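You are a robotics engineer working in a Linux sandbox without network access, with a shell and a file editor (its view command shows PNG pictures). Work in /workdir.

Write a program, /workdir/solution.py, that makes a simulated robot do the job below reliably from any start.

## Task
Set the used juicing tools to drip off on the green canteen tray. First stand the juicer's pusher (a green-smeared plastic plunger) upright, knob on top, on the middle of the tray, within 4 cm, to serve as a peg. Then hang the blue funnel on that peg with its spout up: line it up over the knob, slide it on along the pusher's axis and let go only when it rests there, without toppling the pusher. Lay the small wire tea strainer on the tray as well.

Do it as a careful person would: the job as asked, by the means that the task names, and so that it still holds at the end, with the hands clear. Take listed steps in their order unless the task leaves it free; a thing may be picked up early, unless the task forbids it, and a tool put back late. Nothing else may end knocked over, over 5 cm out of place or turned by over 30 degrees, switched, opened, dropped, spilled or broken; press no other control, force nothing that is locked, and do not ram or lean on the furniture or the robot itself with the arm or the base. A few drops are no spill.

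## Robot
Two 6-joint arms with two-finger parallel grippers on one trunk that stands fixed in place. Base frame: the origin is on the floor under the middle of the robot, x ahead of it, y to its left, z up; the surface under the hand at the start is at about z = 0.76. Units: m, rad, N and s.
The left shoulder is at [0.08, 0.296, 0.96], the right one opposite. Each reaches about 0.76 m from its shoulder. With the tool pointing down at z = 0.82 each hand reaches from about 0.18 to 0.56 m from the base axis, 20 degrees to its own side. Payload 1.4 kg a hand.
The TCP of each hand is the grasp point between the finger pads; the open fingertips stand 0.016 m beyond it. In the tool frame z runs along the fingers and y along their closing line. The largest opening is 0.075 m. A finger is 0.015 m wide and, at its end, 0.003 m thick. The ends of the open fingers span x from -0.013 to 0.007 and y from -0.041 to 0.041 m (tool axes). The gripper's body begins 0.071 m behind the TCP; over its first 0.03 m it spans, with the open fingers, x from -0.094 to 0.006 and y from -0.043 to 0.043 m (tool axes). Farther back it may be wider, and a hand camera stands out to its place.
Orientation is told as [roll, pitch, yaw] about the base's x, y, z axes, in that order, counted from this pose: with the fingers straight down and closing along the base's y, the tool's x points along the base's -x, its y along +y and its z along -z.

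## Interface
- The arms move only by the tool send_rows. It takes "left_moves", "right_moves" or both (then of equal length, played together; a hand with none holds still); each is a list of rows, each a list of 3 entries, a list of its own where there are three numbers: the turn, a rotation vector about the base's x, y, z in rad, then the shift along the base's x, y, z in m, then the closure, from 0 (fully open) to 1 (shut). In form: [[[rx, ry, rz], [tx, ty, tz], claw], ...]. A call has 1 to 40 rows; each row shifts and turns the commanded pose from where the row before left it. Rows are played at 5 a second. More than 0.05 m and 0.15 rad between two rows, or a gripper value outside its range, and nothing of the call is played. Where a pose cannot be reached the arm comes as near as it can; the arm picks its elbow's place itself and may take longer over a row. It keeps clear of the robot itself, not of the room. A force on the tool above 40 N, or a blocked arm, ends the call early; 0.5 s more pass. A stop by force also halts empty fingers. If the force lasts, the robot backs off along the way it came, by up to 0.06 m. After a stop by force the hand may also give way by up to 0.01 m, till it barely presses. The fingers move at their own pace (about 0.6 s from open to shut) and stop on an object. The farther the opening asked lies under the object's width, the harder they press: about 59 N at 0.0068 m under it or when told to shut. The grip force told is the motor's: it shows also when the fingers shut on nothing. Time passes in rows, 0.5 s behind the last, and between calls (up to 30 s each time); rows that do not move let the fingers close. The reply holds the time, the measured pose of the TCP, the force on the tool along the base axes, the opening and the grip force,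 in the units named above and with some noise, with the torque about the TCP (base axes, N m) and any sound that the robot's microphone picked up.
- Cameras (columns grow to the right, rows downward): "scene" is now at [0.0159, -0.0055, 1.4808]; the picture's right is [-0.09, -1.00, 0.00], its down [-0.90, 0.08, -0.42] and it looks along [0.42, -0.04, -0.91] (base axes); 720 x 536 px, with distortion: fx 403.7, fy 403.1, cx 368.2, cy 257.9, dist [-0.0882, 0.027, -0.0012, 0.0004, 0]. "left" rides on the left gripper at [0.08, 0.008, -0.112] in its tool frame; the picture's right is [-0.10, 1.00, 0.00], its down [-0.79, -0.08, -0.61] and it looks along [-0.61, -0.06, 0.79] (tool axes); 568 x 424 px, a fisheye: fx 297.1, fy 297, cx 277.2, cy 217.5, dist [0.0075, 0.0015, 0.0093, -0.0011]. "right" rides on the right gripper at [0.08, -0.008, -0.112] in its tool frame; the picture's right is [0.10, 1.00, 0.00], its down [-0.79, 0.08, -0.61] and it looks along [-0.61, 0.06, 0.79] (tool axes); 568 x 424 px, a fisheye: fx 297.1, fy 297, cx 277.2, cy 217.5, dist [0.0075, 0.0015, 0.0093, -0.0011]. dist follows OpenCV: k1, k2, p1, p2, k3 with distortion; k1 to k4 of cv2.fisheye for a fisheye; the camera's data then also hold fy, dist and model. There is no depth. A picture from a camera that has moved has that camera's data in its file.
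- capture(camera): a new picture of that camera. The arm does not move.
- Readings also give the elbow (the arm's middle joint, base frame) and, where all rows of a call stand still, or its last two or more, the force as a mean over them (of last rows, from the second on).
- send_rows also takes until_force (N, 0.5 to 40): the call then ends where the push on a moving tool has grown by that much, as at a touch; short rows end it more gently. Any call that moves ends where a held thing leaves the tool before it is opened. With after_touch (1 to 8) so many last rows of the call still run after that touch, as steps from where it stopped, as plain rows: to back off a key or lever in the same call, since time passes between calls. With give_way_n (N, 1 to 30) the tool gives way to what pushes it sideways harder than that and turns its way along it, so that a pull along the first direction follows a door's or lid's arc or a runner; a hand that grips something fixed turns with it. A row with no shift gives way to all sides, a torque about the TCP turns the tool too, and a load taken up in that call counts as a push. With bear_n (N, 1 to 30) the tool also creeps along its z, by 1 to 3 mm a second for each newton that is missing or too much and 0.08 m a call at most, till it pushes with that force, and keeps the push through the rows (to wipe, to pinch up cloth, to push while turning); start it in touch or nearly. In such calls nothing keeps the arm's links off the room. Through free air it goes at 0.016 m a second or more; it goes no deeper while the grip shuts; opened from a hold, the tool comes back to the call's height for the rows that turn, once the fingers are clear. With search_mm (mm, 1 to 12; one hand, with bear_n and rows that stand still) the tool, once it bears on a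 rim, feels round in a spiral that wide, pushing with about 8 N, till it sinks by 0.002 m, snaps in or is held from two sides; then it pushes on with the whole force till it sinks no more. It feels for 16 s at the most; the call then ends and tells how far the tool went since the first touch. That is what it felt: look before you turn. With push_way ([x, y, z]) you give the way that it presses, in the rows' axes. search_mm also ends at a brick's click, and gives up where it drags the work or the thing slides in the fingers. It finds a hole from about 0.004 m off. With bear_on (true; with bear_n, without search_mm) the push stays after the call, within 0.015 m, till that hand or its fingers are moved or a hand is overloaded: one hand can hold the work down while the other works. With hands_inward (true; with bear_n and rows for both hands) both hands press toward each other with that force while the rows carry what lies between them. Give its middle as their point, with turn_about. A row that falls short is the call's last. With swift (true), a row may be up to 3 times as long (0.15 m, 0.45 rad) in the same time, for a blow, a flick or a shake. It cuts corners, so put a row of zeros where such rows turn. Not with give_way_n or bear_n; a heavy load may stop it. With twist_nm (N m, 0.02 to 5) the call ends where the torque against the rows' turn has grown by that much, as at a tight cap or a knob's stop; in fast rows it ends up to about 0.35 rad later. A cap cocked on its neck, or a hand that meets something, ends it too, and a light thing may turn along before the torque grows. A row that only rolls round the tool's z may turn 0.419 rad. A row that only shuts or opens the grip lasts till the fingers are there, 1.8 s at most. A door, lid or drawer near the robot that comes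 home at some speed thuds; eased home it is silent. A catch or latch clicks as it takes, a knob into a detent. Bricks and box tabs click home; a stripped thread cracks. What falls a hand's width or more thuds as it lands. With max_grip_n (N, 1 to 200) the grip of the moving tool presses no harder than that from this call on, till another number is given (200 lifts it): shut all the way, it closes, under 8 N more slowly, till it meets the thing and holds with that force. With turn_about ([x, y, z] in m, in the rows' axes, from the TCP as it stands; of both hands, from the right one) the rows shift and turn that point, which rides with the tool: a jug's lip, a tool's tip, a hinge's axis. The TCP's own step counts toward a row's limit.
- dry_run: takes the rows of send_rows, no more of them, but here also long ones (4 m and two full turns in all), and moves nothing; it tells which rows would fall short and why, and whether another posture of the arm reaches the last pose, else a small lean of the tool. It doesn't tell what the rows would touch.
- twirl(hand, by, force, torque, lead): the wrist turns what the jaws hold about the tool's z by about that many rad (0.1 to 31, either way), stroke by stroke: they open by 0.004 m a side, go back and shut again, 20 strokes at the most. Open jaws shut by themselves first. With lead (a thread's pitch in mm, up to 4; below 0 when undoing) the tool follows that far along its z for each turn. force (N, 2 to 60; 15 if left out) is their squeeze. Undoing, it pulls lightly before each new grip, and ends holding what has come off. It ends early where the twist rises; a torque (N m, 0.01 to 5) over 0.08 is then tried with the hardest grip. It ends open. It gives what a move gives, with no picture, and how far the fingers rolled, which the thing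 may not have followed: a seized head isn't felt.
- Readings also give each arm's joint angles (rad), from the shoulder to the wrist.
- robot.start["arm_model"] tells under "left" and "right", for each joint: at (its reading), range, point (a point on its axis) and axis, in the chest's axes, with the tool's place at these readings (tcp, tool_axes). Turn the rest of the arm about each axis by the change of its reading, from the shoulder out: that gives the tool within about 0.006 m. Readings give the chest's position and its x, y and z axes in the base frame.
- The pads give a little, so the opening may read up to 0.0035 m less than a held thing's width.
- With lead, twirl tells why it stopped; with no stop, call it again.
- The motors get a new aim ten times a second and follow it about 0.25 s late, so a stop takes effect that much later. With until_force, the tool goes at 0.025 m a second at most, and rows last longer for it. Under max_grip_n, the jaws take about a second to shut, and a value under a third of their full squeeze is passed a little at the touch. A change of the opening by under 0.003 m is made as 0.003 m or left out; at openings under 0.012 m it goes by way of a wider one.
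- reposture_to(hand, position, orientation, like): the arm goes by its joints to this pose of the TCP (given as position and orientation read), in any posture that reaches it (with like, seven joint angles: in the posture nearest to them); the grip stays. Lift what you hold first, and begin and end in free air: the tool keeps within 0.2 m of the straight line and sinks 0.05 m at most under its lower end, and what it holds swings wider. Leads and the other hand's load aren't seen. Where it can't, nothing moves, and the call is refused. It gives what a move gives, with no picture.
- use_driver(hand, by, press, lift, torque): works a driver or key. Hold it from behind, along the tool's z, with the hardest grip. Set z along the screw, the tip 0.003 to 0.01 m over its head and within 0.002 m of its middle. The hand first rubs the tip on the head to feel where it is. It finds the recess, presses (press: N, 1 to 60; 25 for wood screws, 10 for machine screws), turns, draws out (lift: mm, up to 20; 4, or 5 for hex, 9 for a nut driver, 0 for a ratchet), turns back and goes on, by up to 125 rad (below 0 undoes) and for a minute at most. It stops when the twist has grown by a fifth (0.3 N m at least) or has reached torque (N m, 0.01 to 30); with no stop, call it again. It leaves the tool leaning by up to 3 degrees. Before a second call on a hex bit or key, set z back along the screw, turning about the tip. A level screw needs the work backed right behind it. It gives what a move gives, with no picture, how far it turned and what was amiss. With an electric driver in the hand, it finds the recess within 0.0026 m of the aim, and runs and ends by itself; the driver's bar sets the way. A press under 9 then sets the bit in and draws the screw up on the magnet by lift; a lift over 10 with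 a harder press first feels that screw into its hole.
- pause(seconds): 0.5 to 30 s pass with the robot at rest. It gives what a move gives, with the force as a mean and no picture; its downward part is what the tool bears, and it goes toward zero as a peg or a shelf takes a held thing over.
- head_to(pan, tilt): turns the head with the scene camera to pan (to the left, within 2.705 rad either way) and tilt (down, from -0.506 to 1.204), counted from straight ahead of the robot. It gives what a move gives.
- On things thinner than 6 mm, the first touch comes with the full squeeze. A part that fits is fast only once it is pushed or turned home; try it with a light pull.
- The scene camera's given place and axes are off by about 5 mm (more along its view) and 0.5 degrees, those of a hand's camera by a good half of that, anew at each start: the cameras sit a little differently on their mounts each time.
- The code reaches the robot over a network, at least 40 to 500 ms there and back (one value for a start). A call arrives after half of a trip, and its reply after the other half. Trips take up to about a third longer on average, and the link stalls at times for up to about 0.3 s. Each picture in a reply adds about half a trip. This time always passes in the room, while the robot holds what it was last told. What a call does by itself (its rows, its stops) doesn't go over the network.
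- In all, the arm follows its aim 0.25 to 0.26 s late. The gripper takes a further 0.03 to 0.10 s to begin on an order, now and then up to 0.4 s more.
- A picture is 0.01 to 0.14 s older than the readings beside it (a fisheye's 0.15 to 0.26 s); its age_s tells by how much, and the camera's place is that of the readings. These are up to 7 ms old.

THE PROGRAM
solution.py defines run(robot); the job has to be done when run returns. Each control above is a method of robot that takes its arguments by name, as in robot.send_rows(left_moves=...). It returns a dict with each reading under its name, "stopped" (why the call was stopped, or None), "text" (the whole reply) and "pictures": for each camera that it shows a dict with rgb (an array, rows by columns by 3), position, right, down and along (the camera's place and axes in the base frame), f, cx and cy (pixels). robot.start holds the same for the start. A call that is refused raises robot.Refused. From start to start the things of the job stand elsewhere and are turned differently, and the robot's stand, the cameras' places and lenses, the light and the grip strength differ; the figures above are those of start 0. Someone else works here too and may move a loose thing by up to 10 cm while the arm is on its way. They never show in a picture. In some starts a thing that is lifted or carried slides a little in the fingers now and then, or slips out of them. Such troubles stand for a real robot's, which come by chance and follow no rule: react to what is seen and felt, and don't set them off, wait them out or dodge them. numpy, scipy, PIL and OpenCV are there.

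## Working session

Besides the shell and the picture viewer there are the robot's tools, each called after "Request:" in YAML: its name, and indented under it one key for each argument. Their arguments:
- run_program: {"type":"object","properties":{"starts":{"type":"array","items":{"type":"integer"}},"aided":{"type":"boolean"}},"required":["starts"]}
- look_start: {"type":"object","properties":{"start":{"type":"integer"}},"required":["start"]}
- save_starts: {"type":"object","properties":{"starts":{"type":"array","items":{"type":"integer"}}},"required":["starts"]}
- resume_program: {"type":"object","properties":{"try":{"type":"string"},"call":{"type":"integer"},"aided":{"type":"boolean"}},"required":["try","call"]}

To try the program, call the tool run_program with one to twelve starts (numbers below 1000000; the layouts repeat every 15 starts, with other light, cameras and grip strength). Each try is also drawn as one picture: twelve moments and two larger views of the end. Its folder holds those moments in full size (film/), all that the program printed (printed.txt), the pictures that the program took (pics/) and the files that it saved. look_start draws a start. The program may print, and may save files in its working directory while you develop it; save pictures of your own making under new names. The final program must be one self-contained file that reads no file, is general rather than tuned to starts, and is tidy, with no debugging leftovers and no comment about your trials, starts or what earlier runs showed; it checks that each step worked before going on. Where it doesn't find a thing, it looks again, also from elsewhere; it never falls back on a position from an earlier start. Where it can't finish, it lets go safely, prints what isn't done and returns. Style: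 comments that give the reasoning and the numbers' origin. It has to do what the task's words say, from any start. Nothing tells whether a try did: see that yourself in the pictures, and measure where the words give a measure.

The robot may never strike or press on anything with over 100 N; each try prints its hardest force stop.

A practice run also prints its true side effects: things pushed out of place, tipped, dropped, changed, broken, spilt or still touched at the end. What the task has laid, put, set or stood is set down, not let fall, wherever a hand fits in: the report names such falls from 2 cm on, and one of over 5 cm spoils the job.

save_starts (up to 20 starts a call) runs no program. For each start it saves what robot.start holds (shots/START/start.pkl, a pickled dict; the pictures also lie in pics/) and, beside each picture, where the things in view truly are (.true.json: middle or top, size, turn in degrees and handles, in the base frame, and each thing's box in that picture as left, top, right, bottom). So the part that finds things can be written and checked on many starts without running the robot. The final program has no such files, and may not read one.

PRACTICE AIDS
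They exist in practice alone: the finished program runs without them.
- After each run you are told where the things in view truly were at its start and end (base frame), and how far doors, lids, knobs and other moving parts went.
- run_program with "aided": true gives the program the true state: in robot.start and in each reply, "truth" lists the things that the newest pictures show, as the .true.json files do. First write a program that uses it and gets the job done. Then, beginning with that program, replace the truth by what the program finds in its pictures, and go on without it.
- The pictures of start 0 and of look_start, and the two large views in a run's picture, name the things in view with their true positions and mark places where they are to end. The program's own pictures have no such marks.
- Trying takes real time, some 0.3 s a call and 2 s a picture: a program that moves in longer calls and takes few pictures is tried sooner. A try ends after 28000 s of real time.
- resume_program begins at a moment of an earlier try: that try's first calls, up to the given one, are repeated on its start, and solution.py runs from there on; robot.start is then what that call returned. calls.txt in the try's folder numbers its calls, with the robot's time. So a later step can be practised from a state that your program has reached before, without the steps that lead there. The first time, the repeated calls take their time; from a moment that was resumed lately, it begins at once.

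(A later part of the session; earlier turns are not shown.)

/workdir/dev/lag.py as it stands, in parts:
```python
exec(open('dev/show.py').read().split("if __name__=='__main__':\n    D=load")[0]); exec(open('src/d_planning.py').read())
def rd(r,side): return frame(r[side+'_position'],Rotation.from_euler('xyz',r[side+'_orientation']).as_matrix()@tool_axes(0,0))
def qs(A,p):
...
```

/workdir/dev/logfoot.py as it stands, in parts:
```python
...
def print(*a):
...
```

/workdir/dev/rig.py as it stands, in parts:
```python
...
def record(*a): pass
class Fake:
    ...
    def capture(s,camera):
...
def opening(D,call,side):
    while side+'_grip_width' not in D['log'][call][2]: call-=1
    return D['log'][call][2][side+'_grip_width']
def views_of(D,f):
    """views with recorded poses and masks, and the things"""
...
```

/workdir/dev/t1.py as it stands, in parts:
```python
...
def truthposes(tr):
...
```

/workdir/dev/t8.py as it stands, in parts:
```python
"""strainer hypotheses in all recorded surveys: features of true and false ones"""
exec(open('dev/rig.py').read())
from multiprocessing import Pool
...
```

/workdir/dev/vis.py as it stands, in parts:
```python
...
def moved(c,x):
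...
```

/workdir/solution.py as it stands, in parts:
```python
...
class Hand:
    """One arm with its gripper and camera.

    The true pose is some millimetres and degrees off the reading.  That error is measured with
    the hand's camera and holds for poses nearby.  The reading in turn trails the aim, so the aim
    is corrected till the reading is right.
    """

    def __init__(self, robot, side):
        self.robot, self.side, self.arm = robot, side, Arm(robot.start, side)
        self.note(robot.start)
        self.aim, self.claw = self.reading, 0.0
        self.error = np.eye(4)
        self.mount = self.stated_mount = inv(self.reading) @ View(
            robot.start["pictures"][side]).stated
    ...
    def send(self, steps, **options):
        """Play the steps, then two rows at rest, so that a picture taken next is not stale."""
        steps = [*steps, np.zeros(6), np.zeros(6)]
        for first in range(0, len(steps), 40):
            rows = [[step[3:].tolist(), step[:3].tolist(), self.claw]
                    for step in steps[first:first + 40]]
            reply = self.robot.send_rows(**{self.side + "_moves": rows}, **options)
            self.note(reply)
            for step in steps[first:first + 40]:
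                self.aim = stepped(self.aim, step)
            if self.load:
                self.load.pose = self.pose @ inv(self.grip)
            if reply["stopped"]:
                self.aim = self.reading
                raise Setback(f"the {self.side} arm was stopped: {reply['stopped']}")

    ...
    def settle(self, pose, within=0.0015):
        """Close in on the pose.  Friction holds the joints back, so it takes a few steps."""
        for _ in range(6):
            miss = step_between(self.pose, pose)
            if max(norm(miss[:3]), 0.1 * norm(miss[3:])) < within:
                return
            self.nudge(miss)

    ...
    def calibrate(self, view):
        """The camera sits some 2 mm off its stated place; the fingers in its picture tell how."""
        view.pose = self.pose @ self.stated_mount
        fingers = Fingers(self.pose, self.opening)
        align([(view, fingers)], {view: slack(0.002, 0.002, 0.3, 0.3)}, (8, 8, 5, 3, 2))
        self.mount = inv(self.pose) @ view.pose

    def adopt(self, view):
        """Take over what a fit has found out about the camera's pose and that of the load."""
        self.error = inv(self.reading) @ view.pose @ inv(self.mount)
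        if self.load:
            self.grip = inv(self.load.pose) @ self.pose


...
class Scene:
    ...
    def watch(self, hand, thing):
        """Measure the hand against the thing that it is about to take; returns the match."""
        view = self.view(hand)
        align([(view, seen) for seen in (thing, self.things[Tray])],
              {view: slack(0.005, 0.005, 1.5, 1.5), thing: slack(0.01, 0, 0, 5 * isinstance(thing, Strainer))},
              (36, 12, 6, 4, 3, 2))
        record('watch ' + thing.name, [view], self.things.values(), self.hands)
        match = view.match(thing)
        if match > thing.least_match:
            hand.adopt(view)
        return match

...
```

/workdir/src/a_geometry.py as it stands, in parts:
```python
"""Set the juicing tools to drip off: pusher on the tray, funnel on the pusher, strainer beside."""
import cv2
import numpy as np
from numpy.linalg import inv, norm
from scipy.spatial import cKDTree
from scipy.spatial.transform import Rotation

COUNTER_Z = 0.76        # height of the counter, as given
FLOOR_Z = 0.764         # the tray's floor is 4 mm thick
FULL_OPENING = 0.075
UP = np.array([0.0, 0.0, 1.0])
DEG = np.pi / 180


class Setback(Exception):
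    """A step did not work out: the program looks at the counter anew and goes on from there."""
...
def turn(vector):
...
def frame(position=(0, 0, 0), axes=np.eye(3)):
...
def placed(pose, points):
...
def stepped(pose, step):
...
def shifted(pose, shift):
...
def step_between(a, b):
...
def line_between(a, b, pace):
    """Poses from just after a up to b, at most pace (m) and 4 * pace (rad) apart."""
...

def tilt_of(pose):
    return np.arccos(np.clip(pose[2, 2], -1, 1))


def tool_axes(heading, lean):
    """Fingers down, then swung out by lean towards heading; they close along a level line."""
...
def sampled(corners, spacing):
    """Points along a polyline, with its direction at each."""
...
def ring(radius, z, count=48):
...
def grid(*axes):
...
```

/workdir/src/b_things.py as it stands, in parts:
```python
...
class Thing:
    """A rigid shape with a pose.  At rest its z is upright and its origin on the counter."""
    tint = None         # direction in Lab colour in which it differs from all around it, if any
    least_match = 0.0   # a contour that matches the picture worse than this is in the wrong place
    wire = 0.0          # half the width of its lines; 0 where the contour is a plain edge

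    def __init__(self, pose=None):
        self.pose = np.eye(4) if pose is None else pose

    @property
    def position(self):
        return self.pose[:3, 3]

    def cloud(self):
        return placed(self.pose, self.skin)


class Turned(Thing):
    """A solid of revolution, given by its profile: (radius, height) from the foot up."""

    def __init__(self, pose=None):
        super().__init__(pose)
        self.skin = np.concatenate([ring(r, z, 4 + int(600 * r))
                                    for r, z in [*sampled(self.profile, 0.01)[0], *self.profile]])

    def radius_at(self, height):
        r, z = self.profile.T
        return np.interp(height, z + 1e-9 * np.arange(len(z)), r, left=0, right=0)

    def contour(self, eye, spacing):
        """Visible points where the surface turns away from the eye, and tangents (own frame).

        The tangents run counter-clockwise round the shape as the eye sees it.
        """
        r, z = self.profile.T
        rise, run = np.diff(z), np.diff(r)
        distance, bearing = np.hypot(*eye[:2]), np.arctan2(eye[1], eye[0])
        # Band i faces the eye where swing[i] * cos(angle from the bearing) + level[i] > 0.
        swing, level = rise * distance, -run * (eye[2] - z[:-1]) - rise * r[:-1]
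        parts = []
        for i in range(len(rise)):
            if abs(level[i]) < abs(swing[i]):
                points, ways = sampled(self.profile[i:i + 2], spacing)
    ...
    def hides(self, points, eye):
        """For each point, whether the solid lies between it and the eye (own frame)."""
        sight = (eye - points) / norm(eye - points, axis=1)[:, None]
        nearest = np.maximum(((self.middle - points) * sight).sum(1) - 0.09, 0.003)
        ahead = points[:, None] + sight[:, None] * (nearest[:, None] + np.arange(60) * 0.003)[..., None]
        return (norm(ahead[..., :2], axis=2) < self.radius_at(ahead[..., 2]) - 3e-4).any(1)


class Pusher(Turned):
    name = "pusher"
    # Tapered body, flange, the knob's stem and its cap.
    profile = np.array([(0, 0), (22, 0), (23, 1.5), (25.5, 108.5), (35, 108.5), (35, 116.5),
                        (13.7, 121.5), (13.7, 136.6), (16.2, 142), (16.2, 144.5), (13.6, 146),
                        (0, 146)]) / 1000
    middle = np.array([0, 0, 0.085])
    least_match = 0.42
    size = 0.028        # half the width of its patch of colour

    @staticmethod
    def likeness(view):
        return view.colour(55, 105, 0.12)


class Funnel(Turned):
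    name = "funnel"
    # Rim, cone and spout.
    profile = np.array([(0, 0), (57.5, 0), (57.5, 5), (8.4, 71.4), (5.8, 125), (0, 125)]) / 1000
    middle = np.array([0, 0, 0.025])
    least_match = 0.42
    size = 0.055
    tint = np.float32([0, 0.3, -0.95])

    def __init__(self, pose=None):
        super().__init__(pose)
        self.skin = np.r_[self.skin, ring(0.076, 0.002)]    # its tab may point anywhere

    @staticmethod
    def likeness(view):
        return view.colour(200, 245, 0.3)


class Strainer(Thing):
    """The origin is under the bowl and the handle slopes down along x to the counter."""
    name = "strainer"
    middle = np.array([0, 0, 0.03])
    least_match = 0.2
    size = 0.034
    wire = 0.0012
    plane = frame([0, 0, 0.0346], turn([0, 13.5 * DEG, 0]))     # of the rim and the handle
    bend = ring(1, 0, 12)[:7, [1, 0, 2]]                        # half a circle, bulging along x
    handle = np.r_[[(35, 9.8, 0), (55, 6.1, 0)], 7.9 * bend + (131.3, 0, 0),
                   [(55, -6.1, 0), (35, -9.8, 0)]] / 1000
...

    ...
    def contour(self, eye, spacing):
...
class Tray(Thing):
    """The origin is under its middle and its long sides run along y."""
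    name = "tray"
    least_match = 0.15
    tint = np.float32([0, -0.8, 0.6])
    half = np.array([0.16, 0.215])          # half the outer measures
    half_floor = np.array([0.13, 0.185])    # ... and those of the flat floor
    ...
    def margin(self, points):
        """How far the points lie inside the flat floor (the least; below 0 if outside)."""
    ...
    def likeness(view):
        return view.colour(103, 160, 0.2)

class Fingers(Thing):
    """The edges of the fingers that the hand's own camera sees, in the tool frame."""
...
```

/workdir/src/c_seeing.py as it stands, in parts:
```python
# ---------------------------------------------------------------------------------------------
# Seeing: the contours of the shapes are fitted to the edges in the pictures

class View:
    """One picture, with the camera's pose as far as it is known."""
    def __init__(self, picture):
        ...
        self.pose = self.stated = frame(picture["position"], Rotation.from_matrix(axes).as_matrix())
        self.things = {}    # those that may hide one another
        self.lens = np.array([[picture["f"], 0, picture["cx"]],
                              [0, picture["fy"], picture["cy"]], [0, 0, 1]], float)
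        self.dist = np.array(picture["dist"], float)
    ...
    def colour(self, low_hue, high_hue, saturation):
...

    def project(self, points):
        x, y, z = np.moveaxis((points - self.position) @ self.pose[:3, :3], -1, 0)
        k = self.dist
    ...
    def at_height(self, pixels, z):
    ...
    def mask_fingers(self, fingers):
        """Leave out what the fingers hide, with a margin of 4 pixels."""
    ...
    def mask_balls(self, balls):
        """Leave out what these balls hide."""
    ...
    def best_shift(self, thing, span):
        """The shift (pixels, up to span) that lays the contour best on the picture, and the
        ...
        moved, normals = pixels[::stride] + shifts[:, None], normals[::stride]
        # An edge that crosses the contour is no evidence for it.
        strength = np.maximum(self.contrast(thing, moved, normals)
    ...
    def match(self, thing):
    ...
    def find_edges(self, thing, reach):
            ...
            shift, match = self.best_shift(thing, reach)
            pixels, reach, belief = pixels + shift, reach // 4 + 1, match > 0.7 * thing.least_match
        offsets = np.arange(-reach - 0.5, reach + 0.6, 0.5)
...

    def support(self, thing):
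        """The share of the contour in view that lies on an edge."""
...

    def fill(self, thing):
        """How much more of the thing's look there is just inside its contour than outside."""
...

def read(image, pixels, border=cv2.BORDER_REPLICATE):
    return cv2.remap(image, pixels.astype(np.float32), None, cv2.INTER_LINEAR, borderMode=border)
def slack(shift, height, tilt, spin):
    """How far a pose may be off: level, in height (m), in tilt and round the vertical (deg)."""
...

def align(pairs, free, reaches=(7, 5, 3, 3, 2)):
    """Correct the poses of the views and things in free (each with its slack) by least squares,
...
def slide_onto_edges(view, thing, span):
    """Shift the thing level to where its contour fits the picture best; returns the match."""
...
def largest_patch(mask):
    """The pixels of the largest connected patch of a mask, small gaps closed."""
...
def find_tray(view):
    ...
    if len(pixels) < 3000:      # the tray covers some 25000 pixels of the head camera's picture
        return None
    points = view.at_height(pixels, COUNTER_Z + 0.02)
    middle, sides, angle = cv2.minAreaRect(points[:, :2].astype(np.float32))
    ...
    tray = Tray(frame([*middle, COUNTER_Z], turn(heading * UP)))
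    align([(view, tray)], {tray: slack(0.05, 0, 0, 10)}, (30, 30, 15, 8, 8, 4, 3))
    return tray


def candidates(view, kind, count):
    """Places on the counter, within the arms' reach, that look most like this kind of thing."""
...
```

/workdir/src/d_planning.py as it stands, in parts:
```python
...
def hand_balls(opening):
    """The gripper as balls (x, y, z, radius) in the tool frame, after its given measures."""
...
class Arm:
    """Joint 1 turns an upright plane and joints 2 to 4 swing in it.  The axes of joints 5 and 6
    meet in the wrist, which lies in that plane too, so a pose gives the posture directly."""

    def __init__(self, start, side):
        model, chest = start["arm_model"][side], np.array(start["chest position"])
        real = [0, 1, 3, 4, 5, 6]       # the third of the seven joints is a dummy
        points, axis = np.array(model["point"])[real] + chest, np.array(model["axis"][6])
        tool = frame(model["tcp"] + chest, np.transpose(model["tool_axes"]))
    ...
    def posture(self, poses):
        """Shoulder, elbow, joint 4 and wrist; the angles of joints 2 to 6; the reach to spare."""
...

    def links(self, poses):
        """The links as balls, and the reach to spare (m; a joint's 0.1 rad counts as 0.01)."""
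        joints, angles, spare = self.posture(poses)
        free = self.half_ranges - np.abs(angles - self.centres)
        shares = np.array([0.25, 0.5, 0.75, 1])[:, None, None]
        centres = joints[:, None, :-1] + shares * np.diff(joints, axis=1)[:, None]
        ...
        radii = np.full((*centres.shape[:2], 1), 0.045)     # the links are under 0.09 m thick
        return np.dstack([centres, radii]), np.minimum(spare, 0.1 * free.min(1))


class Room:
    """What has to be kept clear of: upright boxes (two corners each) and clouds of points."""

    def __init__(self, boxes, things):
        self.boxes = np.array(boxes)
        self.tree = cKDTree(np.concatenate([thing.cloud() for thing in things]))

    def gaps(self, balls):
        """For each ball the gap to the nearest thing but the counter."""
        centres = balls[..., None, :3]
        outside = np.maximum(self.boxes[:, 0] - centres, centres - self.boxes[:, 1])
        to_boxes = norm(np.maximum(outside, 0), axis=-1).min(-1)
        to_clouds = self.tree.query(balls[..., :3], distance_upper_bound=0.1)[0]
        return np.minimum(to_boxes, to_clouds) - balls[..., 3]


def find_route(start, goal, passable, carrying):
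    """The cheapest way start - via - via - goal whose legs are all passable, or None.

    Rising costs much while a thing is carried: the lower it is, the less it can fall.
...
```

```bash
cd /workdir && cp -r src /tmp/src_v1 && python3 - <<'E'
import re
def sub(path,old,new,count=1):
    s=open(path).read(); assert s.count(old)>=1,(path,old); open(path,'w').write(s.replace(old,new,count))

A='src/a_geometry.py'
sub(A,'''"""Set the juicing tools to drip off: pusher on the tray, funnel on the pusher, strainer beside."""
import cv2
''','''"""Set the juicing tools to drip off: pusher on the tray, funnel on the pusher, strainer beside.

The program goes round one loop: look at the counter, then do the first step that is still open.
So every step is checked by the next look, and a thing that was moved or has fallen is simply
found again.

The arms' readings are millimetres and degrees off, and there is no depth picture.  So shapes of
the things are fitted to the edges in the pictures, which places hand, load and goal against one
another.  Only the last millimetres down are done by touch.
"""
from contextlib import suppress

import cv2
''')
sub(A,'''COUNTER_Z = 0.76        # height of the counter, as given
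FLOOR_Z = 0.764         # the tray's floor is 4 mm thick
FULL_OPENING = 0.075
''','''COUNTER_Z = 0.76        # the height of the counter, as given
FULL_OPENING = 0.075    # of the gripper, as given
''')
sub(A,'''def tilt_of(pose):''','''def spun(pose, spacing):
    """The pose turned all round the vertical through the origin, spacing degrees apart."""
    return [frame(axes=turn(angle * DEG * UP)) @ pose for angle in range(0, 360, spacing)]


def tilt_of(pose):''')

B='src/b_things.py'
sub(B,'''    tint = None         # direction in Lab colour in which it differs from all around it, if any
    least_match = 0.0   # a contour that matches the picture worse than this is in the wrong place
    wire = 0.0          # half the width of its lines; 0 where the contour is a plain edge

    def __init__(self, pose=None):
        self.pose = np.eye(4) if pose is None else pose

    @property
    def position(self):
        return self.pose[:3, 3]

    def cloud(self):
        return placed(self.pose, self.skin)


class Turned(Thing):
    """A solid of revolution, given by its profile: (radius, height) from the foot up."""

    def __init__(self, pose=None):
        super().__init__(pose)
        self.skin = np.concatenate([ring(r, z, 4 + int(600 * r))
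                                    for r, z in [*sampled(self.profile, 0.01)[0], *self.profile]])
''','''    tint = None         # direction in Lab colour in which it differs from all around it, if any
    wire = 0.0          # half the width of its lines; 0 where the contour is a plain edge
    # Limits for View.match.  Chance edges reach the first, but only the thing itself the second.
    least_match, sure_match = 0.0, 0.0
    round = False       # whether it looks the same when it is turned round the vertical

    def __init__(self, pose):
        self.pose = pose

    @property
    def position(self):
        return self.pose[:3, 3]

    def cloud(self):
        """Points all over its surface (base frame)."""
        return placed(self.pose, self.skin)


class Turned(Thing):
    """A solid of revolution, given by its profile: (radius, height) from the foot up."""
    least_match, sure_match = 0.3, 0.49

    @property
    def round(self):
        return tilt_of(self.pose) < 30 * DEG

    @cached_property
    def skin(self):
        return np.concatenate([ring(r, z, 4 + int(600 * r))
                               for r, z in [*sampled(self.profile, 0.01)[0], *self.profile]])

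    @classmethod
    def rests(cls):
        """The ways it can rest on a level top, with its middle over the origin: standing, or
        lying on the two widest parts of its profile."""
        (r1, z1), (r2, z2) = cls.profile[cls.lies_on]
        axes = turn([0, np.pi / 2 - np.arctan2(r2 - r1, z2 - z1), 0])
        origin = -np.r_[(axes @ cls.middle)[:2], (axes @ [r1, 0, z1])[2]]
        return [[np.eye(4)], spun(frame(origin, axes), 15)]

    def grips(self):
        """Slanting, so that the hand's camera sees the foot; level only suits a lying thing."""
        leans = range(35, 76 if self.round else 101, 5)
        return [grip for lean in leans
                for grip in spun(frame(self.grip_height * UP, tool_axes(0, lean * DEG)), 10)]

    def evidence(self, views):
        """Above 1 if it is there.  One of the three cameras may see nothing of it."""
        return np.mean(sorted(view.match(self) for view in views)[1:]) / (0.85 * self.sure_match)
''')
sub(A,'from contextlib import suppress\n','from contextlib import suppress\nfrom functools import cached_property\n')
sub(B,'''        nearest = np.maximum(((self.middle - points) * sight).sum(1) - 0.09, 0.003)
        ahead = points[:, None] + sight[:, None] * (nearest[:, None] + np.arange(60) * 0.003)[..., None]
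''','''        # Probe the 0.18 m of each line of sight that are nearest to the solid.
        first = np.maximum(((self.middle - points) * sight).sum(1) - 0.09, 0.003)
        depths = first[:, None] + np.arange(0, 0.18, 0.003)
        ahead = points[:, None] + sight[:, None] * depths[..., None]
''')
sub(B,'''    middle = np.array([0, 0, 0.085])
    least_match = 0.42
    size = 0.028        # half the width of its patch of colour

    @staticmethod
    def likeness(view):
        return view.colour(55, 105, 0.12)
''','''    lies_on = [2, 4]    # corners of the profile: foot and flange
    middle = np.array([0, 0, 0.085])
    size = 0.028        # half the width of its patch of colour
    # It is taken by the knob.  The fingers come in with 14 mm to spare on either side.
    grip_height, grip_width, opening = 0.14, 0.031, 0.06

    @staticmethod
    def likeness(view):
        return view.colour(55, 105, 0.12)       # yellowish green
''')
sub(B,'''    middle = np.array([0, 0, 0.025])
    least_match = 0.42
    size = 0.055
    tint = np.float32([0, 0.3, -0.95])

    def __init__(self, pose=None):
        super().__init__(pose)
        self.skin = np.r_[self.skin, ring(0.076, 0.002)]    # its tab may point anywhere

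    @staticmethod
    def likeness(view):
        return view.colour(200, 245, 0.3)
''','''    lies_on = [2, 4]    # the rim and the spout's end
    middle = np.array([0, 0, 0.025])
    size = 0.055
    tint = np.float32([0, 0.3, -0.95])
    grip_height, grip_width, opening = 0.093, 0.016, 0.045      # low on the spout
    seat = 0.0875       # how far above the pusher's foot the rim is when the cone meets the knob

    @cached_property
    def skin(self):
        tab = ring(0.076, 0.002)[:-1]       # a small tab on the rim, which may point anywhere
        return np.r_[super().skin, tab[placed(self.pose, tab)[:, 2] > COUNTER_Z]]

    @classmethod
    def rests(cls):
        return super().rests() + [[frame((Tray.floor + cls.seat) * UP)]]

    @property
    def hangs(self):
        """Nothing but the peg can hold it up in the air."""
        return self.round and self.position[2] > COUNTER_Z + 0.8 * self.seat

    @staticmethod
    def likeness(view):
        return view.colour(200, 245, 0.3)       # blue
''')
sub(B,'''    least_match = 0.2
    size = 0.034
    wire = 0.0012
''','''    size = 0.034
    wire = 0.0012
    least_match, sure_match = 0.14, 0.32    # steel wire shows faintly on a steel counter
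    grip_width, opening = 0.016, 0.045      # across the handle's two wires
''')
sub(B,'''    def __init__(self, pose=None):
        super().__init__(pose)
        bowl = [ring(0.034 * np.cos(a), -0.034 * np.sin(a), 12) for a in (0.4, 0.8, 1.2, 1.5)]
        self.skin = np.r_[self.contour(None, 0.01)[0], placed(self.plane, np.concatenate(bowl))]
''','''    @cached_property
    def skin(self):
        bowl = [ring(0.034 * np.cos(a), -0.034 * np.sin(a), 12) for a in (0.4, 0.8, 1.2, 1.5)]
        return np.r_[self.contour(None, 0.01)[0], placed(self.plane, np.concatenate(bowl))]

    @classmethod
    def rests(cls):
        return [spun(np.eye(4), 8)]

    def grips(self):
        """From above, on the handle near the bowl: there it is 19 mm clear of the counter."""
        point = placed(self.plane, [0.068, 0, 0]) + 0.004 * UP
        return [grip for lean in range(-10, 31, 10)
                for grip in (frame(point, tool_axes(heading, lean * DEG)) for heading in (0, np.pi))]

    def evidence(self, views):
        """Above 1 if it is there.  From afar the wire is faint, so the mesh counts too."""
        mesh = placed(self.pose @ self.plane, np.r_[ring(0.01, -0.01, 8), ring(0.022, -0.008, 16)])
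        beside = placed(self.pose @ self.plane, ring(0.05, -0.012, 24))
        return sum(view.match(self) + view.likeness_at(Strainer, mesh).mean()
                   - view.likeness_at(Strainer, beside).mean() for view in views)
''')
sub(B,'''    least_match = 0.15
    tint = np.float32([0, -0.8, 0.6])
''','''    least_match, sure_match = 0.1, 0.3      # the arms hide much of its rim
    tint = np.float32([0, -0.8, 0.6])
    floor = 0.004                           # its thickness
''')
sub(B,'''    def __init__(self, pose=None):
        super().__init__(pose)
        arc =''','''    def __init__(self, pose):
        super().__init__(pose)
        arc =''')
sub(B,"return view.colour(103, 160, 0.2)","return view.colour(103, 160, 0.2)       # a bluer green than the pusher's")

C='src/c_seeing.py'
s=open(C).read()
i=s.index('    def support(self'); j=s.index('def read(image')
open('dev/support.py','w').write('def _support(self, thing):\n'+''.join(l[4:]+'\n' for l in s[i:s.index('    def fill(')].rstrip().split('\n')[1:])+'View.support=_support\n')
s=s[:i].rstrip()+'\n\n\n'+s[j:]
s=s[:s.index('def candidates(')]+'''def candidates(views, kind, height, room):
    """The places within the arms' reach where the views show most of this kind of thing's look.

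    Each picture is spread out on a level plane at the height of the thing's middle.  There the
    thing lies at the same place in all of them, while taller and lower things do not.
    """
    cell = 0.004
    xs, ys = np.arange(0.14, 0.86, cell), np.arange(-0.45, 0.6, cell)
    points = grid(xs, ys, [height]).reshape(len(xs), len(ys), 3)
    plan = sum(view.likeness_at(kind, points) for view in views)
    blob = (cv2.GaussianBlur(plan, (0, 0), 0.6 * kind.size / cell)
            - cv2.GaussianBlur(plan, (0, 0), 1.4 * kind.size / cell))
    peaks = (blob == cv2.dilate(blob, np.ones((9, 9)))) & (blob > 0.05)
    points = points[peaks][np.argsort(-blob[peaks])]
    return points[room.gaps_to_boxes(points) > 0][:5]


'''
open(C,'w').write(s)
sub(C,"match > 0.7 * thing.least_match","match > thing.least_match")
sub(C,'''        self.things = {}    # those that may hide one another
''','''        self.things = {}    # those that may hide one another
        self.likenesses = {}
''')
sub(C,'''    def project(self, points):
''','''    def likeness_at(self, kind, points):
        """How much the picture looks like this kind of thing at the points, from 0 to 1."""
        if kind not in self.likenesses:
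            self.likenesses[kind] = kind.likeness(self) * self.usable
        return read(self.likenesses[kind], self.project(np.array(points, ndmin=3)),
                    cv2.BORDER_CONSTANT)

    def project(self, points):
''')
sub(C,'''        return None
    points = view.at_height(pixels, COUNTER_Z + 0.02)''','''        return None
    points = view.at_height(pixels, COUNTER_Z + 0.02)''')
sub(C,'''(30, 30, 15, 8, 8, 4, 3))
    return tray
''','''(30, 30, 15, 8, 8, 4, 3))
    return tray if view.match(tray) > tray.sure_match else None
''')

P='src/d_planning.py'
sub(P,'''    def links(self, poses):
        """The links as balls, and the reach to spare (m; a joint's 0.1 rad counts as 0.01)."""
        joints, angles, spare = self.posture(poses)
        free = self.half_ranges - np.abs(angles - self.centres)
''','''    def within_reach(self, poses):
        """The poses, drawn in towards the shoulder where they would stretch the elbow."""
        joints, _, spare = self.posture(poses)
        inward = joints[:, 0] - joints[:, 2]
        shifts = inward * (np.maximum(self.least_spare - spare, 0) / norm(inward, axis=1))[:, None]
        return [shifted(pose, shift) for pose, shift in zip(poses, shifts)]

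    def links(self, poses):
        """The links as balls, and the leeway to the arm's limits, scaled to compare with gaps:
        0.05 m of reach or 0.3 rad of a joint is as good as a gap of 0.03 m."""
        joints, angles, spare = self.posture(poses)
        free = (self.half_ranges - np.abs(angles - self.centres)).min(1)
''')
sub(P,"np.minimum(spare, 0.1 * free.min(1))","np.minimum(0.6 * (spare - self.least_spare), 0.1 * free)")
sub(P,'''gives the posture directly."""

''','''gives the posture directly."""
    # With less reach to spare the elbow is nearly straight (under 0.43 rad).  Then the joints'
    # friction reads as a large force, and the arm no longer follows its aim.
    least_spare = 0.012

''')
s=open(P).read()
i=s.index('class Room:'); j=s.index('def find_route')
s=s[:i]+'''class Room:
    """What has to be kept clear of: upright boxes (two corners each) and the things' surfaces."""

    def __init__(self, boxes, things):
        self.boxes = np.array(boxes)
        self.tree = cKDTree(np.concatenate([thing.cloud() for thing in things]))

    def gaps_to_boxes(self, points):
        points = points[..., None, :]
        outside = np.maximum(self.boxes[:, 0] - points, points - self.boxes[:, 1])
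        return norm(np.maximum(outside, 0), axis=-1).min(-1)

    def gaps(self, balls):
        """For each ball the gap to the nearest obstacle but the counter."""
        to_things = self.tree.query(balls[..., :3], distance_upper_bound=0.12)[0]
        return np.minimum(self.gaps_to_boxes(balls[..., :3]), to_things) - balls[..., 3]


'''+s[j:]
open(P,'w').write(s)
E
cat > src/e_hand.py <<'E'
# ---------------------------------------------------------------------------------------------
# The hands

class Hand:
    """One arm with its gripper and camera.

    The true pose is some millimetres and degrees off the reading.  That error is measured with
    the hand's camera and holds for poses nearby.  The reading in turn trails the aim, so the aim
    is corrected till the reading is right.
    """

    def __init__(self, robot, side):
        self.robot, self.side, self.arm = robot, side, Arm(robot.start, side)
        self.note(robot.start)
        self.aim, self.claw = self.reading, 0.0
        self.error = np.eye(4)
        camera = View(robot.start["pictures"][side]).stated
        self.mount = self.stated_mount = inv(self.reading) @ camera
        self.load = None    # what it holds
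        self.grip = None    # the tool's pose in the frame of what it holds

    @property
    def pose(self):
        return self.reading @ self.error

    def note(self, reply):
        axes = Rotation.from_euler("xyz", reply[self.side + "_orientation"]).as_matrix()
        self.reading = frame(reply[self.side + "_position"], axes @ tool_axes(0, 0))
        self.opening = reply[self.side + "_grip_width"]

    def send(self, aims):
        """One row to each aim, then two at rest, so that a picture taken next is not stale."""
        aims = self.arm.within_reach(np.array([*aims, aims[-1], aims[-1]]))
        while aims:
            batch, aims = aims[:40], aims[40:]
            steps = map(step_between, [self.aim, *batch], batch)
            rows = [[step[3:].tolist(), step[:3].tolist(), self.claw] for step in steps]
            try:
                reply = self.robot.send_rows(**{self.side + "_moves": rows})
            except self.robot.Refused as refusal:
                raise Setback(f"a move of the {self.side} arm was refused: {refusal}") from None
            self.note(reply)
            self.aim = self.reading if reply["stopped"] else batch[-1]
            if self.load:
                self.load.pose = self.pose @ inv(self.grip)
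            if reply["stopped"]:
                raise Setback(f"the {self.side} arm was stopped: {reply['stopped']}")

    def go(self, route):
        """Through the poses of the route at 0.125 m/s, aiming high by what a load makes it sag."""
        aims, sag = [self.aim], 0.006 * UP * bool(self.load)
        for pose in route:
            aims += line_between(aims[-1], shifted(pose @ inv(self.error), sag), 0.025)
        self.send(aims[1:])

    def nudge(self, shift, rotation=(0, 0, 0)):
        """Move the aim at 0.05 m/s; the lead that it has on the tool stays."""
        self.send(line_between(self.aim, stepped(self.aim, np.r_[shift, rotation]), 0.01))

    def settle(self, pose, within):
        """Close in on the pose.  Friction holds the joints back, so it takes a few steps."""
        for _ in range(6):
            miss = step_between(self.pose, pose)
            if max(norm(miss[:3]), 0.1 * norm(miss[3:])) < within:
                return
            self.nudge(miss[:3], miss[3:])
            lead = step_between(self.reading, self.aim)[:3]
            if norm(lead) > 0.04:       # friction and weight account for 0.03 m at full reach
                self.nudge(-lead)
                raise Setback(f"something holds the {self.side} hand back")

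    def lower(self, drop, doubt):
        """Lower the load till it rests, which should be after drop, give or take doubt (m).

        The force reading is too rough for things this light.  But once the load rests, the tool
        stays behind its aim by 2 mm more with every step of 2 mm.  The joints also stick and
        slip by some 3 mm, so a touch that comes too early has to show twice as clearly.
        """
        expected, lags = self.pose[2, 3] - drop, []
        self.nudge(-max(drop - doubt, 0) * UP)
        for _ in range(15 + round(doubt / 0.001)):
            lags.append(self.reading[2, 3] - self.aim[2, 3])
            steps = 3 if self.pose[2, 3] < expected + 0.007 else 6
            if len(lags) > steps and lags[-1] > max(lags[:-steps]) + 0.0015 * steps:
                dbg('lowered', round(1000 * (self.pose[2, 3] - expected), 1), 'after', len(lags))
                self.nudge(0.001 * steps * UP)      # take the push off; the load stays down
                return True
            self.nudge(-0.002 * UP)
        return False

    def set_opening(self, opening):
        self.claw = float(np.clip(1 - opening / FULL_OPENING, 0, 1))
        self.send([self.aim])

    def withdraw(self):
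        """Up and back along the fingers, which takes them off a knob, a spout or a handle."""
        self.nudge(0.05 * UP - 0.04 * self.pose[:3, 2] * [1, 1, 0])

    def balls(self, poses, opening, carried=np.zeros((0, 4))):
        """Arm, gripper and the balls carried (tool frame) at the poses, and the arm's leeway."""
        poses = np.asarray(poses)
        links, leeway = self.arm.links(poses @ inv(self.error))
        own = np.r_[hand_balls(opening), carried]
        centres = own[:, :3] @ np.swapaxes(poses[:, :3, :3], 1, 2) + poses[:, None, :3, 3]
        own = np.dstack([centres, np.broadcast_to(own[:, 3], centres.shape[:2])])
        return np.concatenate([links, own], 1), leeway

    def body(self):
        return self.balls([self.pose], self.opening)[0][0]

    def clearance(self, poses, opening, room):
        """For each pose the least of the gaps and of the arm's leeway.  The counter's height is
        known well, so 5 mm over it are as good as 30 mm from anything else."""
        balls, leeway = self.balls(poses, opening)
        over_counter = (balls[..., 2] - balls[..., 3]).min(1) - COUNTER_Z
        return np.min([room.gaps(balls).min(1), leeway, 6 * over_counter], axis=0)

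    def view(self):
        view = View(self.robot.capture(camera=self.side)["pictures"][self.side])
        self.reading = view.stated @ inv(self.stated_mount)
        view.pose = self.pose @ self.mount
        return view

    def mask_gripper(self, view):
        view.mask_fingers(Fingers(self.pose, self.opening))
        body = placed(self.pose, grid([-0.09, 0.008], [-0.055, 0, 0.055], [-0.06, -0.1]))
        cv2.fillConvexPoly(view.usable, cv2.convexHull(view.project(body).astype(np.int32)), 0)

    def calibrate(self):
        """The camera sits some 2 mm off its stated place; the fingers in its picture tell how."""
        view = self.view()
        fingers = Fingers(self.pose, self.opening)
        align([(view, fingers)], {view: slack(0.002, 0.002, 0.3, 0.3)}, (8, 8, 5, 3, 2))
        self.mount = inv(self.pose) @ view.pose

    def adopt(self, view):
        """Take over what a fit has found out about the camera's pose and that of the load."""
        self.error = inv(self.reading) @ view.pose @ inv(self.mount)
        if self.load:
            self.grip = inv(self.load.pose) @ self.pose


E
cat > src/f_scene.py <<'E'
# ---------------------------------------------------------------------------------------------
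# What is known about the counter

class Scene:
    """The things and the obstacles, in the frame that the head camera sets."""

    def __init__(self, robot, hands):
        self.robot, self.hands = robot, hands
        self.head_error = np.eye(4)
        self.things = {}    # by kind
        self.boxes = []

    def other(self, hand):
        return self.hands[hand is self.hands[0]]

    def view(self, owner=None):
        """A new picture from a hand's camera or else the head's, with the robot masked out."""
        if owner:
            view = owner.view()
        else:
            view = View(self.robot.capture(camera="scene")["pictures"]["scene"])
            view.pose = view.stated @ self.head_error
        return self.prepare(view, owner)

    def prepare(self, view, owner):
        for hand in self.hands:
            if hand is owner:
                hand.mask_gripper(view)
            else:
                view.mask_balls(hand.body() * [1, 1, 1, 1.15])
        view.things = self.things
        return view

    def room(self, hand, *without):
        """What the hand has to keep clear of, the other arm included."""
        other = self.other(hand).body()
        boxes = np.stack([other[:, :3] - other[:, 3:], other[:, :3] + other[:, 3:]], 1)
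        return Room([*self.boxes, *boxes], [t for t in self.things.values() if t not in without])

    def fence_off(self, head, tray):
        """Mark what the arms keep out of.  The job needs nothing behind the tray, where the cups
        stand, or right of it, where the sealer is.  The juicer is told by its green lid."""
        x, y = tray.position[:2]
        self.boxes = [[(x + 0.195, -1, 0), (2, y + 0.2, 1.15)],
                      [(x - 0.14, -1, 0), (2, y - 0.24, 1.18)],
                      [(0, 0.56, 0), (2, 2, 2)],                # the partition on the left
                      [(-1, -1, 0), (0.14, 1, 0.86)]]           # the robot's own stand
        lid = largest_patch(Pusher.likeness(head))
        if len(lid):    # the lid's skirt is 0.15 m up; the body is 0.02 m wider, 0.24 m tall
            x, y = head.at_height(lid, COUNTER_Z + 0.15)[:, :2].min(0) - 0.02
            self.boxes.append([(x, y, 0), (x + 0.32, y + 0.22, COUNTER_Z + 0.24)])
            dbg('lid', (np.r_[x, y] + 0.02 - tray.position[:2]).round(3), len(lid))

    def survey(self, kinds):
        """Look for these kinds of things with all three cameras; returns those not found."""
        head, *lookouts = views = [self.view(owner) for owner in (None, *self.hands)]
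        tray = self.things.get(Tray)
        if tray is None or head.best_shift(tray, 5)[1] < tray.sure_match:
            tray = find_tray(head)
            if tray is None:
                return kinds
            self.things[Tray] = tray
        if not self.boxes:
            self.fence_off(head, tray)
        # The tray's rim, which all cameras see, tells where each of them truly is.
        free = {view: slack(0.01, 0.01, 3, 3) for view in lookouts}
        align([(view, tray) for view in lookouts], free, (45, 45, 20, 8, 8, 4))
        free |= {head: slack(0.005, 0.008, 0.5, 0.5), tray: slack(0.02, 0, 0, 5)}
        align([(view, tray) for view in views], free, (5, 3))
        missing = [kind for kind in kinds if not self.find(kind, views)]
        seen = [self.things[kind] for kind in kinds if kind not in missing]
        free |= {thing: resting(thing) for thing in seen}
        align([(view, thing) for view in views for thing in (tray, *seen)], free, (12, 6, 4, 3, 2))
        self.head_error = inv(head.stated) @ head.pose
        for hand, view in zip(self.hands, lookouts):
            hand.adopt(view)
        record('survey', views, self.things.values(), self.hands)
        return missing

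    def find(self, kind, views):
        """Confirm the thing where it was last, or else search the counter for it."""
        def weigh(thing):
            align([(view, thing) for view in views], {thing: resting(thing)}, (10, 5, 3, 2))
            dbg('evidence', kind.name, thing.position.round(3), round(tilt_of(thing.pose) / DEG), round(thing.evidence(views), 2))
            return thing.evidence(views)

        def best_guess(point, rests):
            guesses = [(view, kind(shifted(rest, [*point[:2], COUNTER_Z])))
                       for view in views for rest in rests]
            matches = [slide_onto_edges(view, guess, 12) for view, guess in guesses]
            return guesses[np.argmax(matches)][1]

        thing, funnel = self.things.get(kind), self.things.get(Funnel)
        if kind is Pusher and funnel and funnel.hangs:      # which hides most of it
            thing = Pusher(frame([*funnel.position[:2], COUNTER_Z + Tray.floor]))
            weigh(thing)
        elif thing is None or weigh(thing) < 1:
            self.things.pop(kind, None)
            room = Room(self.boxes, self.things.values())
            guesses = [best_guess(point, rests) for rests in kind.rests() for point in
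                       candidates(views, kind, COUNTER_Z + placed(rests[0], kind.middle)[2], room)]
            evidence = [weigh(guess) for guess in guesses]
            if max(evidence, default=0) < 1:
                return False
            thing = guesses[np.argmax(evidence)]
        self.things[kind] = thing
        return True

    def watch(self, hand, thing):
        """Measure the hand against the thing that it is about to take; False if that is gone."""
        view = self.view(hand)
        free = {view: slack(0.005, 0.005, 1.5, 1.5), thing: resting(thing)}
        align([(view, thing), (view, self.things[Tray])], free, (36, 12, 6, 4, 3, 2))
        record('watch ' + thing.name, [view], self.things.values(), self.hands)
        dbg('match', round(view.match(thing), 2))
        if view.match(thing) < thing.sure_match:
            return False
        hand.adopt(view)
        return True

    def find_in_hand(self, hand, view):
        """Fit the load in the picture of the hand's camera.  It may have slid in the fingers,
        and a pinch lets it swing about the closing line most easily."""
        load, fits = hand.load, []
        if hand.opening < load.grip_width / 2:
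            raise Setback(f"the {load.name} has slipped out of the fingers")
        for swing in np.array([0, 15, -15, 30, -30, 45, -45]) * DEG:
            load.pose = hand.pose @ frame(axes=turn([0, swing, 0])) @ inv(hand.grip)
            align([(view, load)], {load: carried(load)}, (36, 12, 6, 4, 3, 2))
            fits.append((view.match(load), load.pose))
            if fits[-1][0] > load.sure_match:
                break
        match, load.pose = max(fits, key=lambda fit: fit[0])
        dbg('in hand', round(match, 2), len(fits), 'width', hand.opening, 'slid', (1000 * step_between(hand.grip, inv(load.pose) @ hand.pose)).round(0))
        if match < 0.75 * load.sure_match:      # from so near, small faults of the shape show
            load.pose = hand.pose @ inv(hand.grip)
            raise Setback(f"the {load.name} does not sit in the fingers as it should")

    def follow(self, hand, base):
        """Measure the load in the hand, and both against the tray and what it is to rest on."""
        load, tray, other = hand.load, self.things[Tray], self.other(hand)
        own, head, witness = views = [self.view(owner) for owner in (hand, None, other)]
        self.find_in_hand(hand, own)
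        things = {tray: slack(0.005, 0, 0, 1), load: carried(load), base: resting(base)}
        cameras = {own: slack(0.008, 0.008, 1.5, 1.5), witness: slack(0.004, 0.004, 1, 1)}
        align([(view, thing) for view in views for thing in things], things | cameras,
              (30, 18, 8, 5, 3, 2))
        hand.adopt(own)
        other.adopt(witness)
        record('follow ' + load.name, views, self.things.values(), self.hands)
        if max(view.match(base) for view in views) < 0.8 * base.sure_match:
            raise Setback(f"the {base.name} is not where it was")


E
python3 - <<'E'
C='/workdir/src/c_seeing.py'
s=open(C).read()
s=s.replace('''def align(pairs''','''def resting(thing):
    """The slack of a thing that rests on a level top."""
    return slack(0.01, 0, 0, 0 if thing.round else 5)


def carried(thing):
    return slack(0.008, 0.008, 4, 0 if thing.round else 4)


def align(pairs''',1)
open(C,'w').write(s)
E
cat > src/g_job.py <<'E'
# ---------------------------------------------------------------------------------------------
# The job

def lookout(x, y, z, heading, lean):
    return frame([x, y, z], tool_axes(heading * DEG, lean * DEG))


# Where to look from: the head's pan and tilt, the left hand, the right hand.  The hands are well
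# above the juicer and to the sides of the head's view.  What glare, a finger or the picture's
# edge hides from one set shows from the next.
LOOKOUTS = [((0.1, 1.0), lookout(0.25, 0.35, 1.07, -25, 20), lookout(0.24, -0.24, 1.07, 25, 28)),
            ((-0.1, 1.1), lookout(0.22, 0.33, 1.02, -5, 5), lookout(0.25, -0.25, 1.06, 0, 15)),
            ((0.4, 1.1), lookout(0.24, 0.22, 1.06, 10, 15), lookout(0.27, -0.12, 1.07, 40, 17))]
LIFT = 0.042    # takes a thing over the tray's rim (0.022 m) with the arm's error to spare
TRIES = 4       # for each step


def approach(thing, grip, share):
    """The tool's pose on the way in to a grip, with a share of the way still to go.  At first all
    of the hand is above the thing, so it does no harm if that has been moved."""
    pose = thing.pose @ grip
    rise = thing.cloud()[:, 2].max() + 0.055 - pose[2, 3]
    return shifted(pose, share * (rise * UP - 0.055 * pose[:3, 2] * [1, 1, 0]))


class Job:
    def __init__(self, robot):
        self.robot = robot
        self.hands = [Hand(robot, side) for side in ("left", "right")]
        self.scene = Scene(robot, self.hands)
        self.things = self.scene.things
        self.steps = {self.stand_pusher: "stand the pusher on the middle of the tray",
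                      self.hang_funnel: "hang the funnel on the pusher",
                      self.lay_strainer: "lay the strainer on the tray"}

    # -- Moving and looking

    def rise(self):
        """The hands start in free air and hide the counter: straight up first, then aside."""
        for hand, goal in zip(self.hands, LOOKOUTS[0][1:]):
            ups = [lookout(*hand.pose[:2, 3], 1.05, 0, lean) for lean in range(10, 70, 5)]
            leeway = hand.balls(ups, FULL_OPENING)[1]
            hand.go([ups[np.argmax(np.minimum(leeway, 0.01))], goal])
            hand.calibrate()

    def travel(self, hand, goal):
        """Take the hand to the goal, 0.03 m clear of everything or as clear as at either end."""
        load, room = hand.load, self.scene.room(hand, hand.load)
        points = placed(inv(hand.grip), load.skin[::3]) if load else np.zeros((0, 3))

        def gaps(poses):
            balls, leeway = hand.balls(poses, hand.opening, np.c_[points, np.zeros(len(points))])
            over_counter = balls[..., 2] - balls[..., 3] - COUNTER_Z
            return np.c_[np.minimum(room.gaps(balls), over_counter), leeway + 0.025]

        def passable(a, b):
            return (gaps(line_between(a, b, 0.012)) >= needed).all()

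        needed = np.minimum(gaps([hand.pose, goal]).min(0) - 0.003, 0.03)
        route = find_route(hand.pose, goal, passable, carrying=bool(load))
        if route is None:
            raise Setback(f"the {hand.side} hand has no free way")
        dbg('route', [p[:3, 3].round(3).tolist() for p in route], needed.min().round(3))
        hand.go(route)

    def look_around(self, first):
        """Survey the counter from one set of lookouts after another till everything is found."""
        missing = [Funnel, Pusher, Strainer]
        for (pan, tilt), *goals in LOOKOUTS[first:] + LOOKOUTS[:first]:
            self.robot.head_to(pan=pan, tilt=tilt)
            for hand, goal in zip(self.hands, goals):
                # Until the tray is found, the obstacles are unknown and only the head moves.
                if self.things and norm(hand.pose[:3, 3] - goal[:3, 3]) > 0.03:
                    with suppress(Setback):     # then it looks from where it has got to
                        self.travel(hand, goal)
                        hand.set_opening(FULL_OPENING)
            missing = self.scene.survey(missing)
            if not missing:
                return
        print("Not found:", ", ".join(kind.name for kind in missing))

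    # -- Planning

    def best_place(self, hand, thing, grip, base, places, rise):
        """Of the places (poses on the base), the one that leaves the hand most room: that room,
        and the place.  Among equals it is the one that takes the least turning."""
        room = self.scene.room(hand, thing, base if isinstance(base, Pusher) else None)
        poses = base.pose @ np.array(places) @ grip
        clear = np.min([hand.clearance(frame(up * UP) @ poses, thing.opening, room)
                        for up in (0, rise)], axis=0)
        turning = Rotation.from_matrix(poses[:, :3, :3] @ (thing.pose @ grip)[:3, :3].T)
        best = np.argmax(np.minimum(clear, 0.03) + 0.05 * np.minimum(clear, 0.06)
                         - 0.001 * turning.magnitude())
        return clear[best], places[best]

    def choose(self, thing, base, places, rise):
        """The hand and the grip that leave most room, in taking the thing and in putting it down.

        Room beyond 0.03 m counts little.  Then a steep grip is preferred, and the left hand, which
        leaves the head's view of the tray free.
        """
        plans, grips = [], thing.grips()
        for hand in self.hands:
            room = self.scene.room(hand, thing)
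            taking = np.min([hand.clearance([approach(thing, grip, share) for grip in grips],
                                            thing.opening, room) for share in (0, 1)], axis=0)
            for grip, take in zip(grips, taking):
                put = self.best_place(hand, thing, grip, base, places, rise)[0] if take > 0 else 0
                if put > 0:
                    worth = (min(take, put, 0.03) + 0.05 * (min(take, 0.06) + min(put, 0.06))
                             - 0.008 * grip[2, 2] + 0.004 * (hand.side == "left"))
                    plans.append((worth, hand, grip, take, put))
        if not plans:
            raise Setback(f"neither hand can move the {thing.name}")
        _, hand, grip, take, put = max(plans, key=lambda plan: plan[0])
        dbg('plan', hand.side, round(take, 3), round(put, 3), 'lean', round(np.arccos(-grip[2, 2]) / DEG), 'head', round(np.arctan2(*-(thing.pose @ grip)[:2, 1] * [1, -1]) / DEG))
        return hand, grip

    # -- Handling

    def pick(self, hand, thing, grip):
        """Close in on the thing, with a new look before each part of the way, and grip it."""
        self.travel(hand, approach(thing, grip, 1))
        hand.set_opening(thing.opening)
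        for share in (0.6, 0.25, 0, 0):
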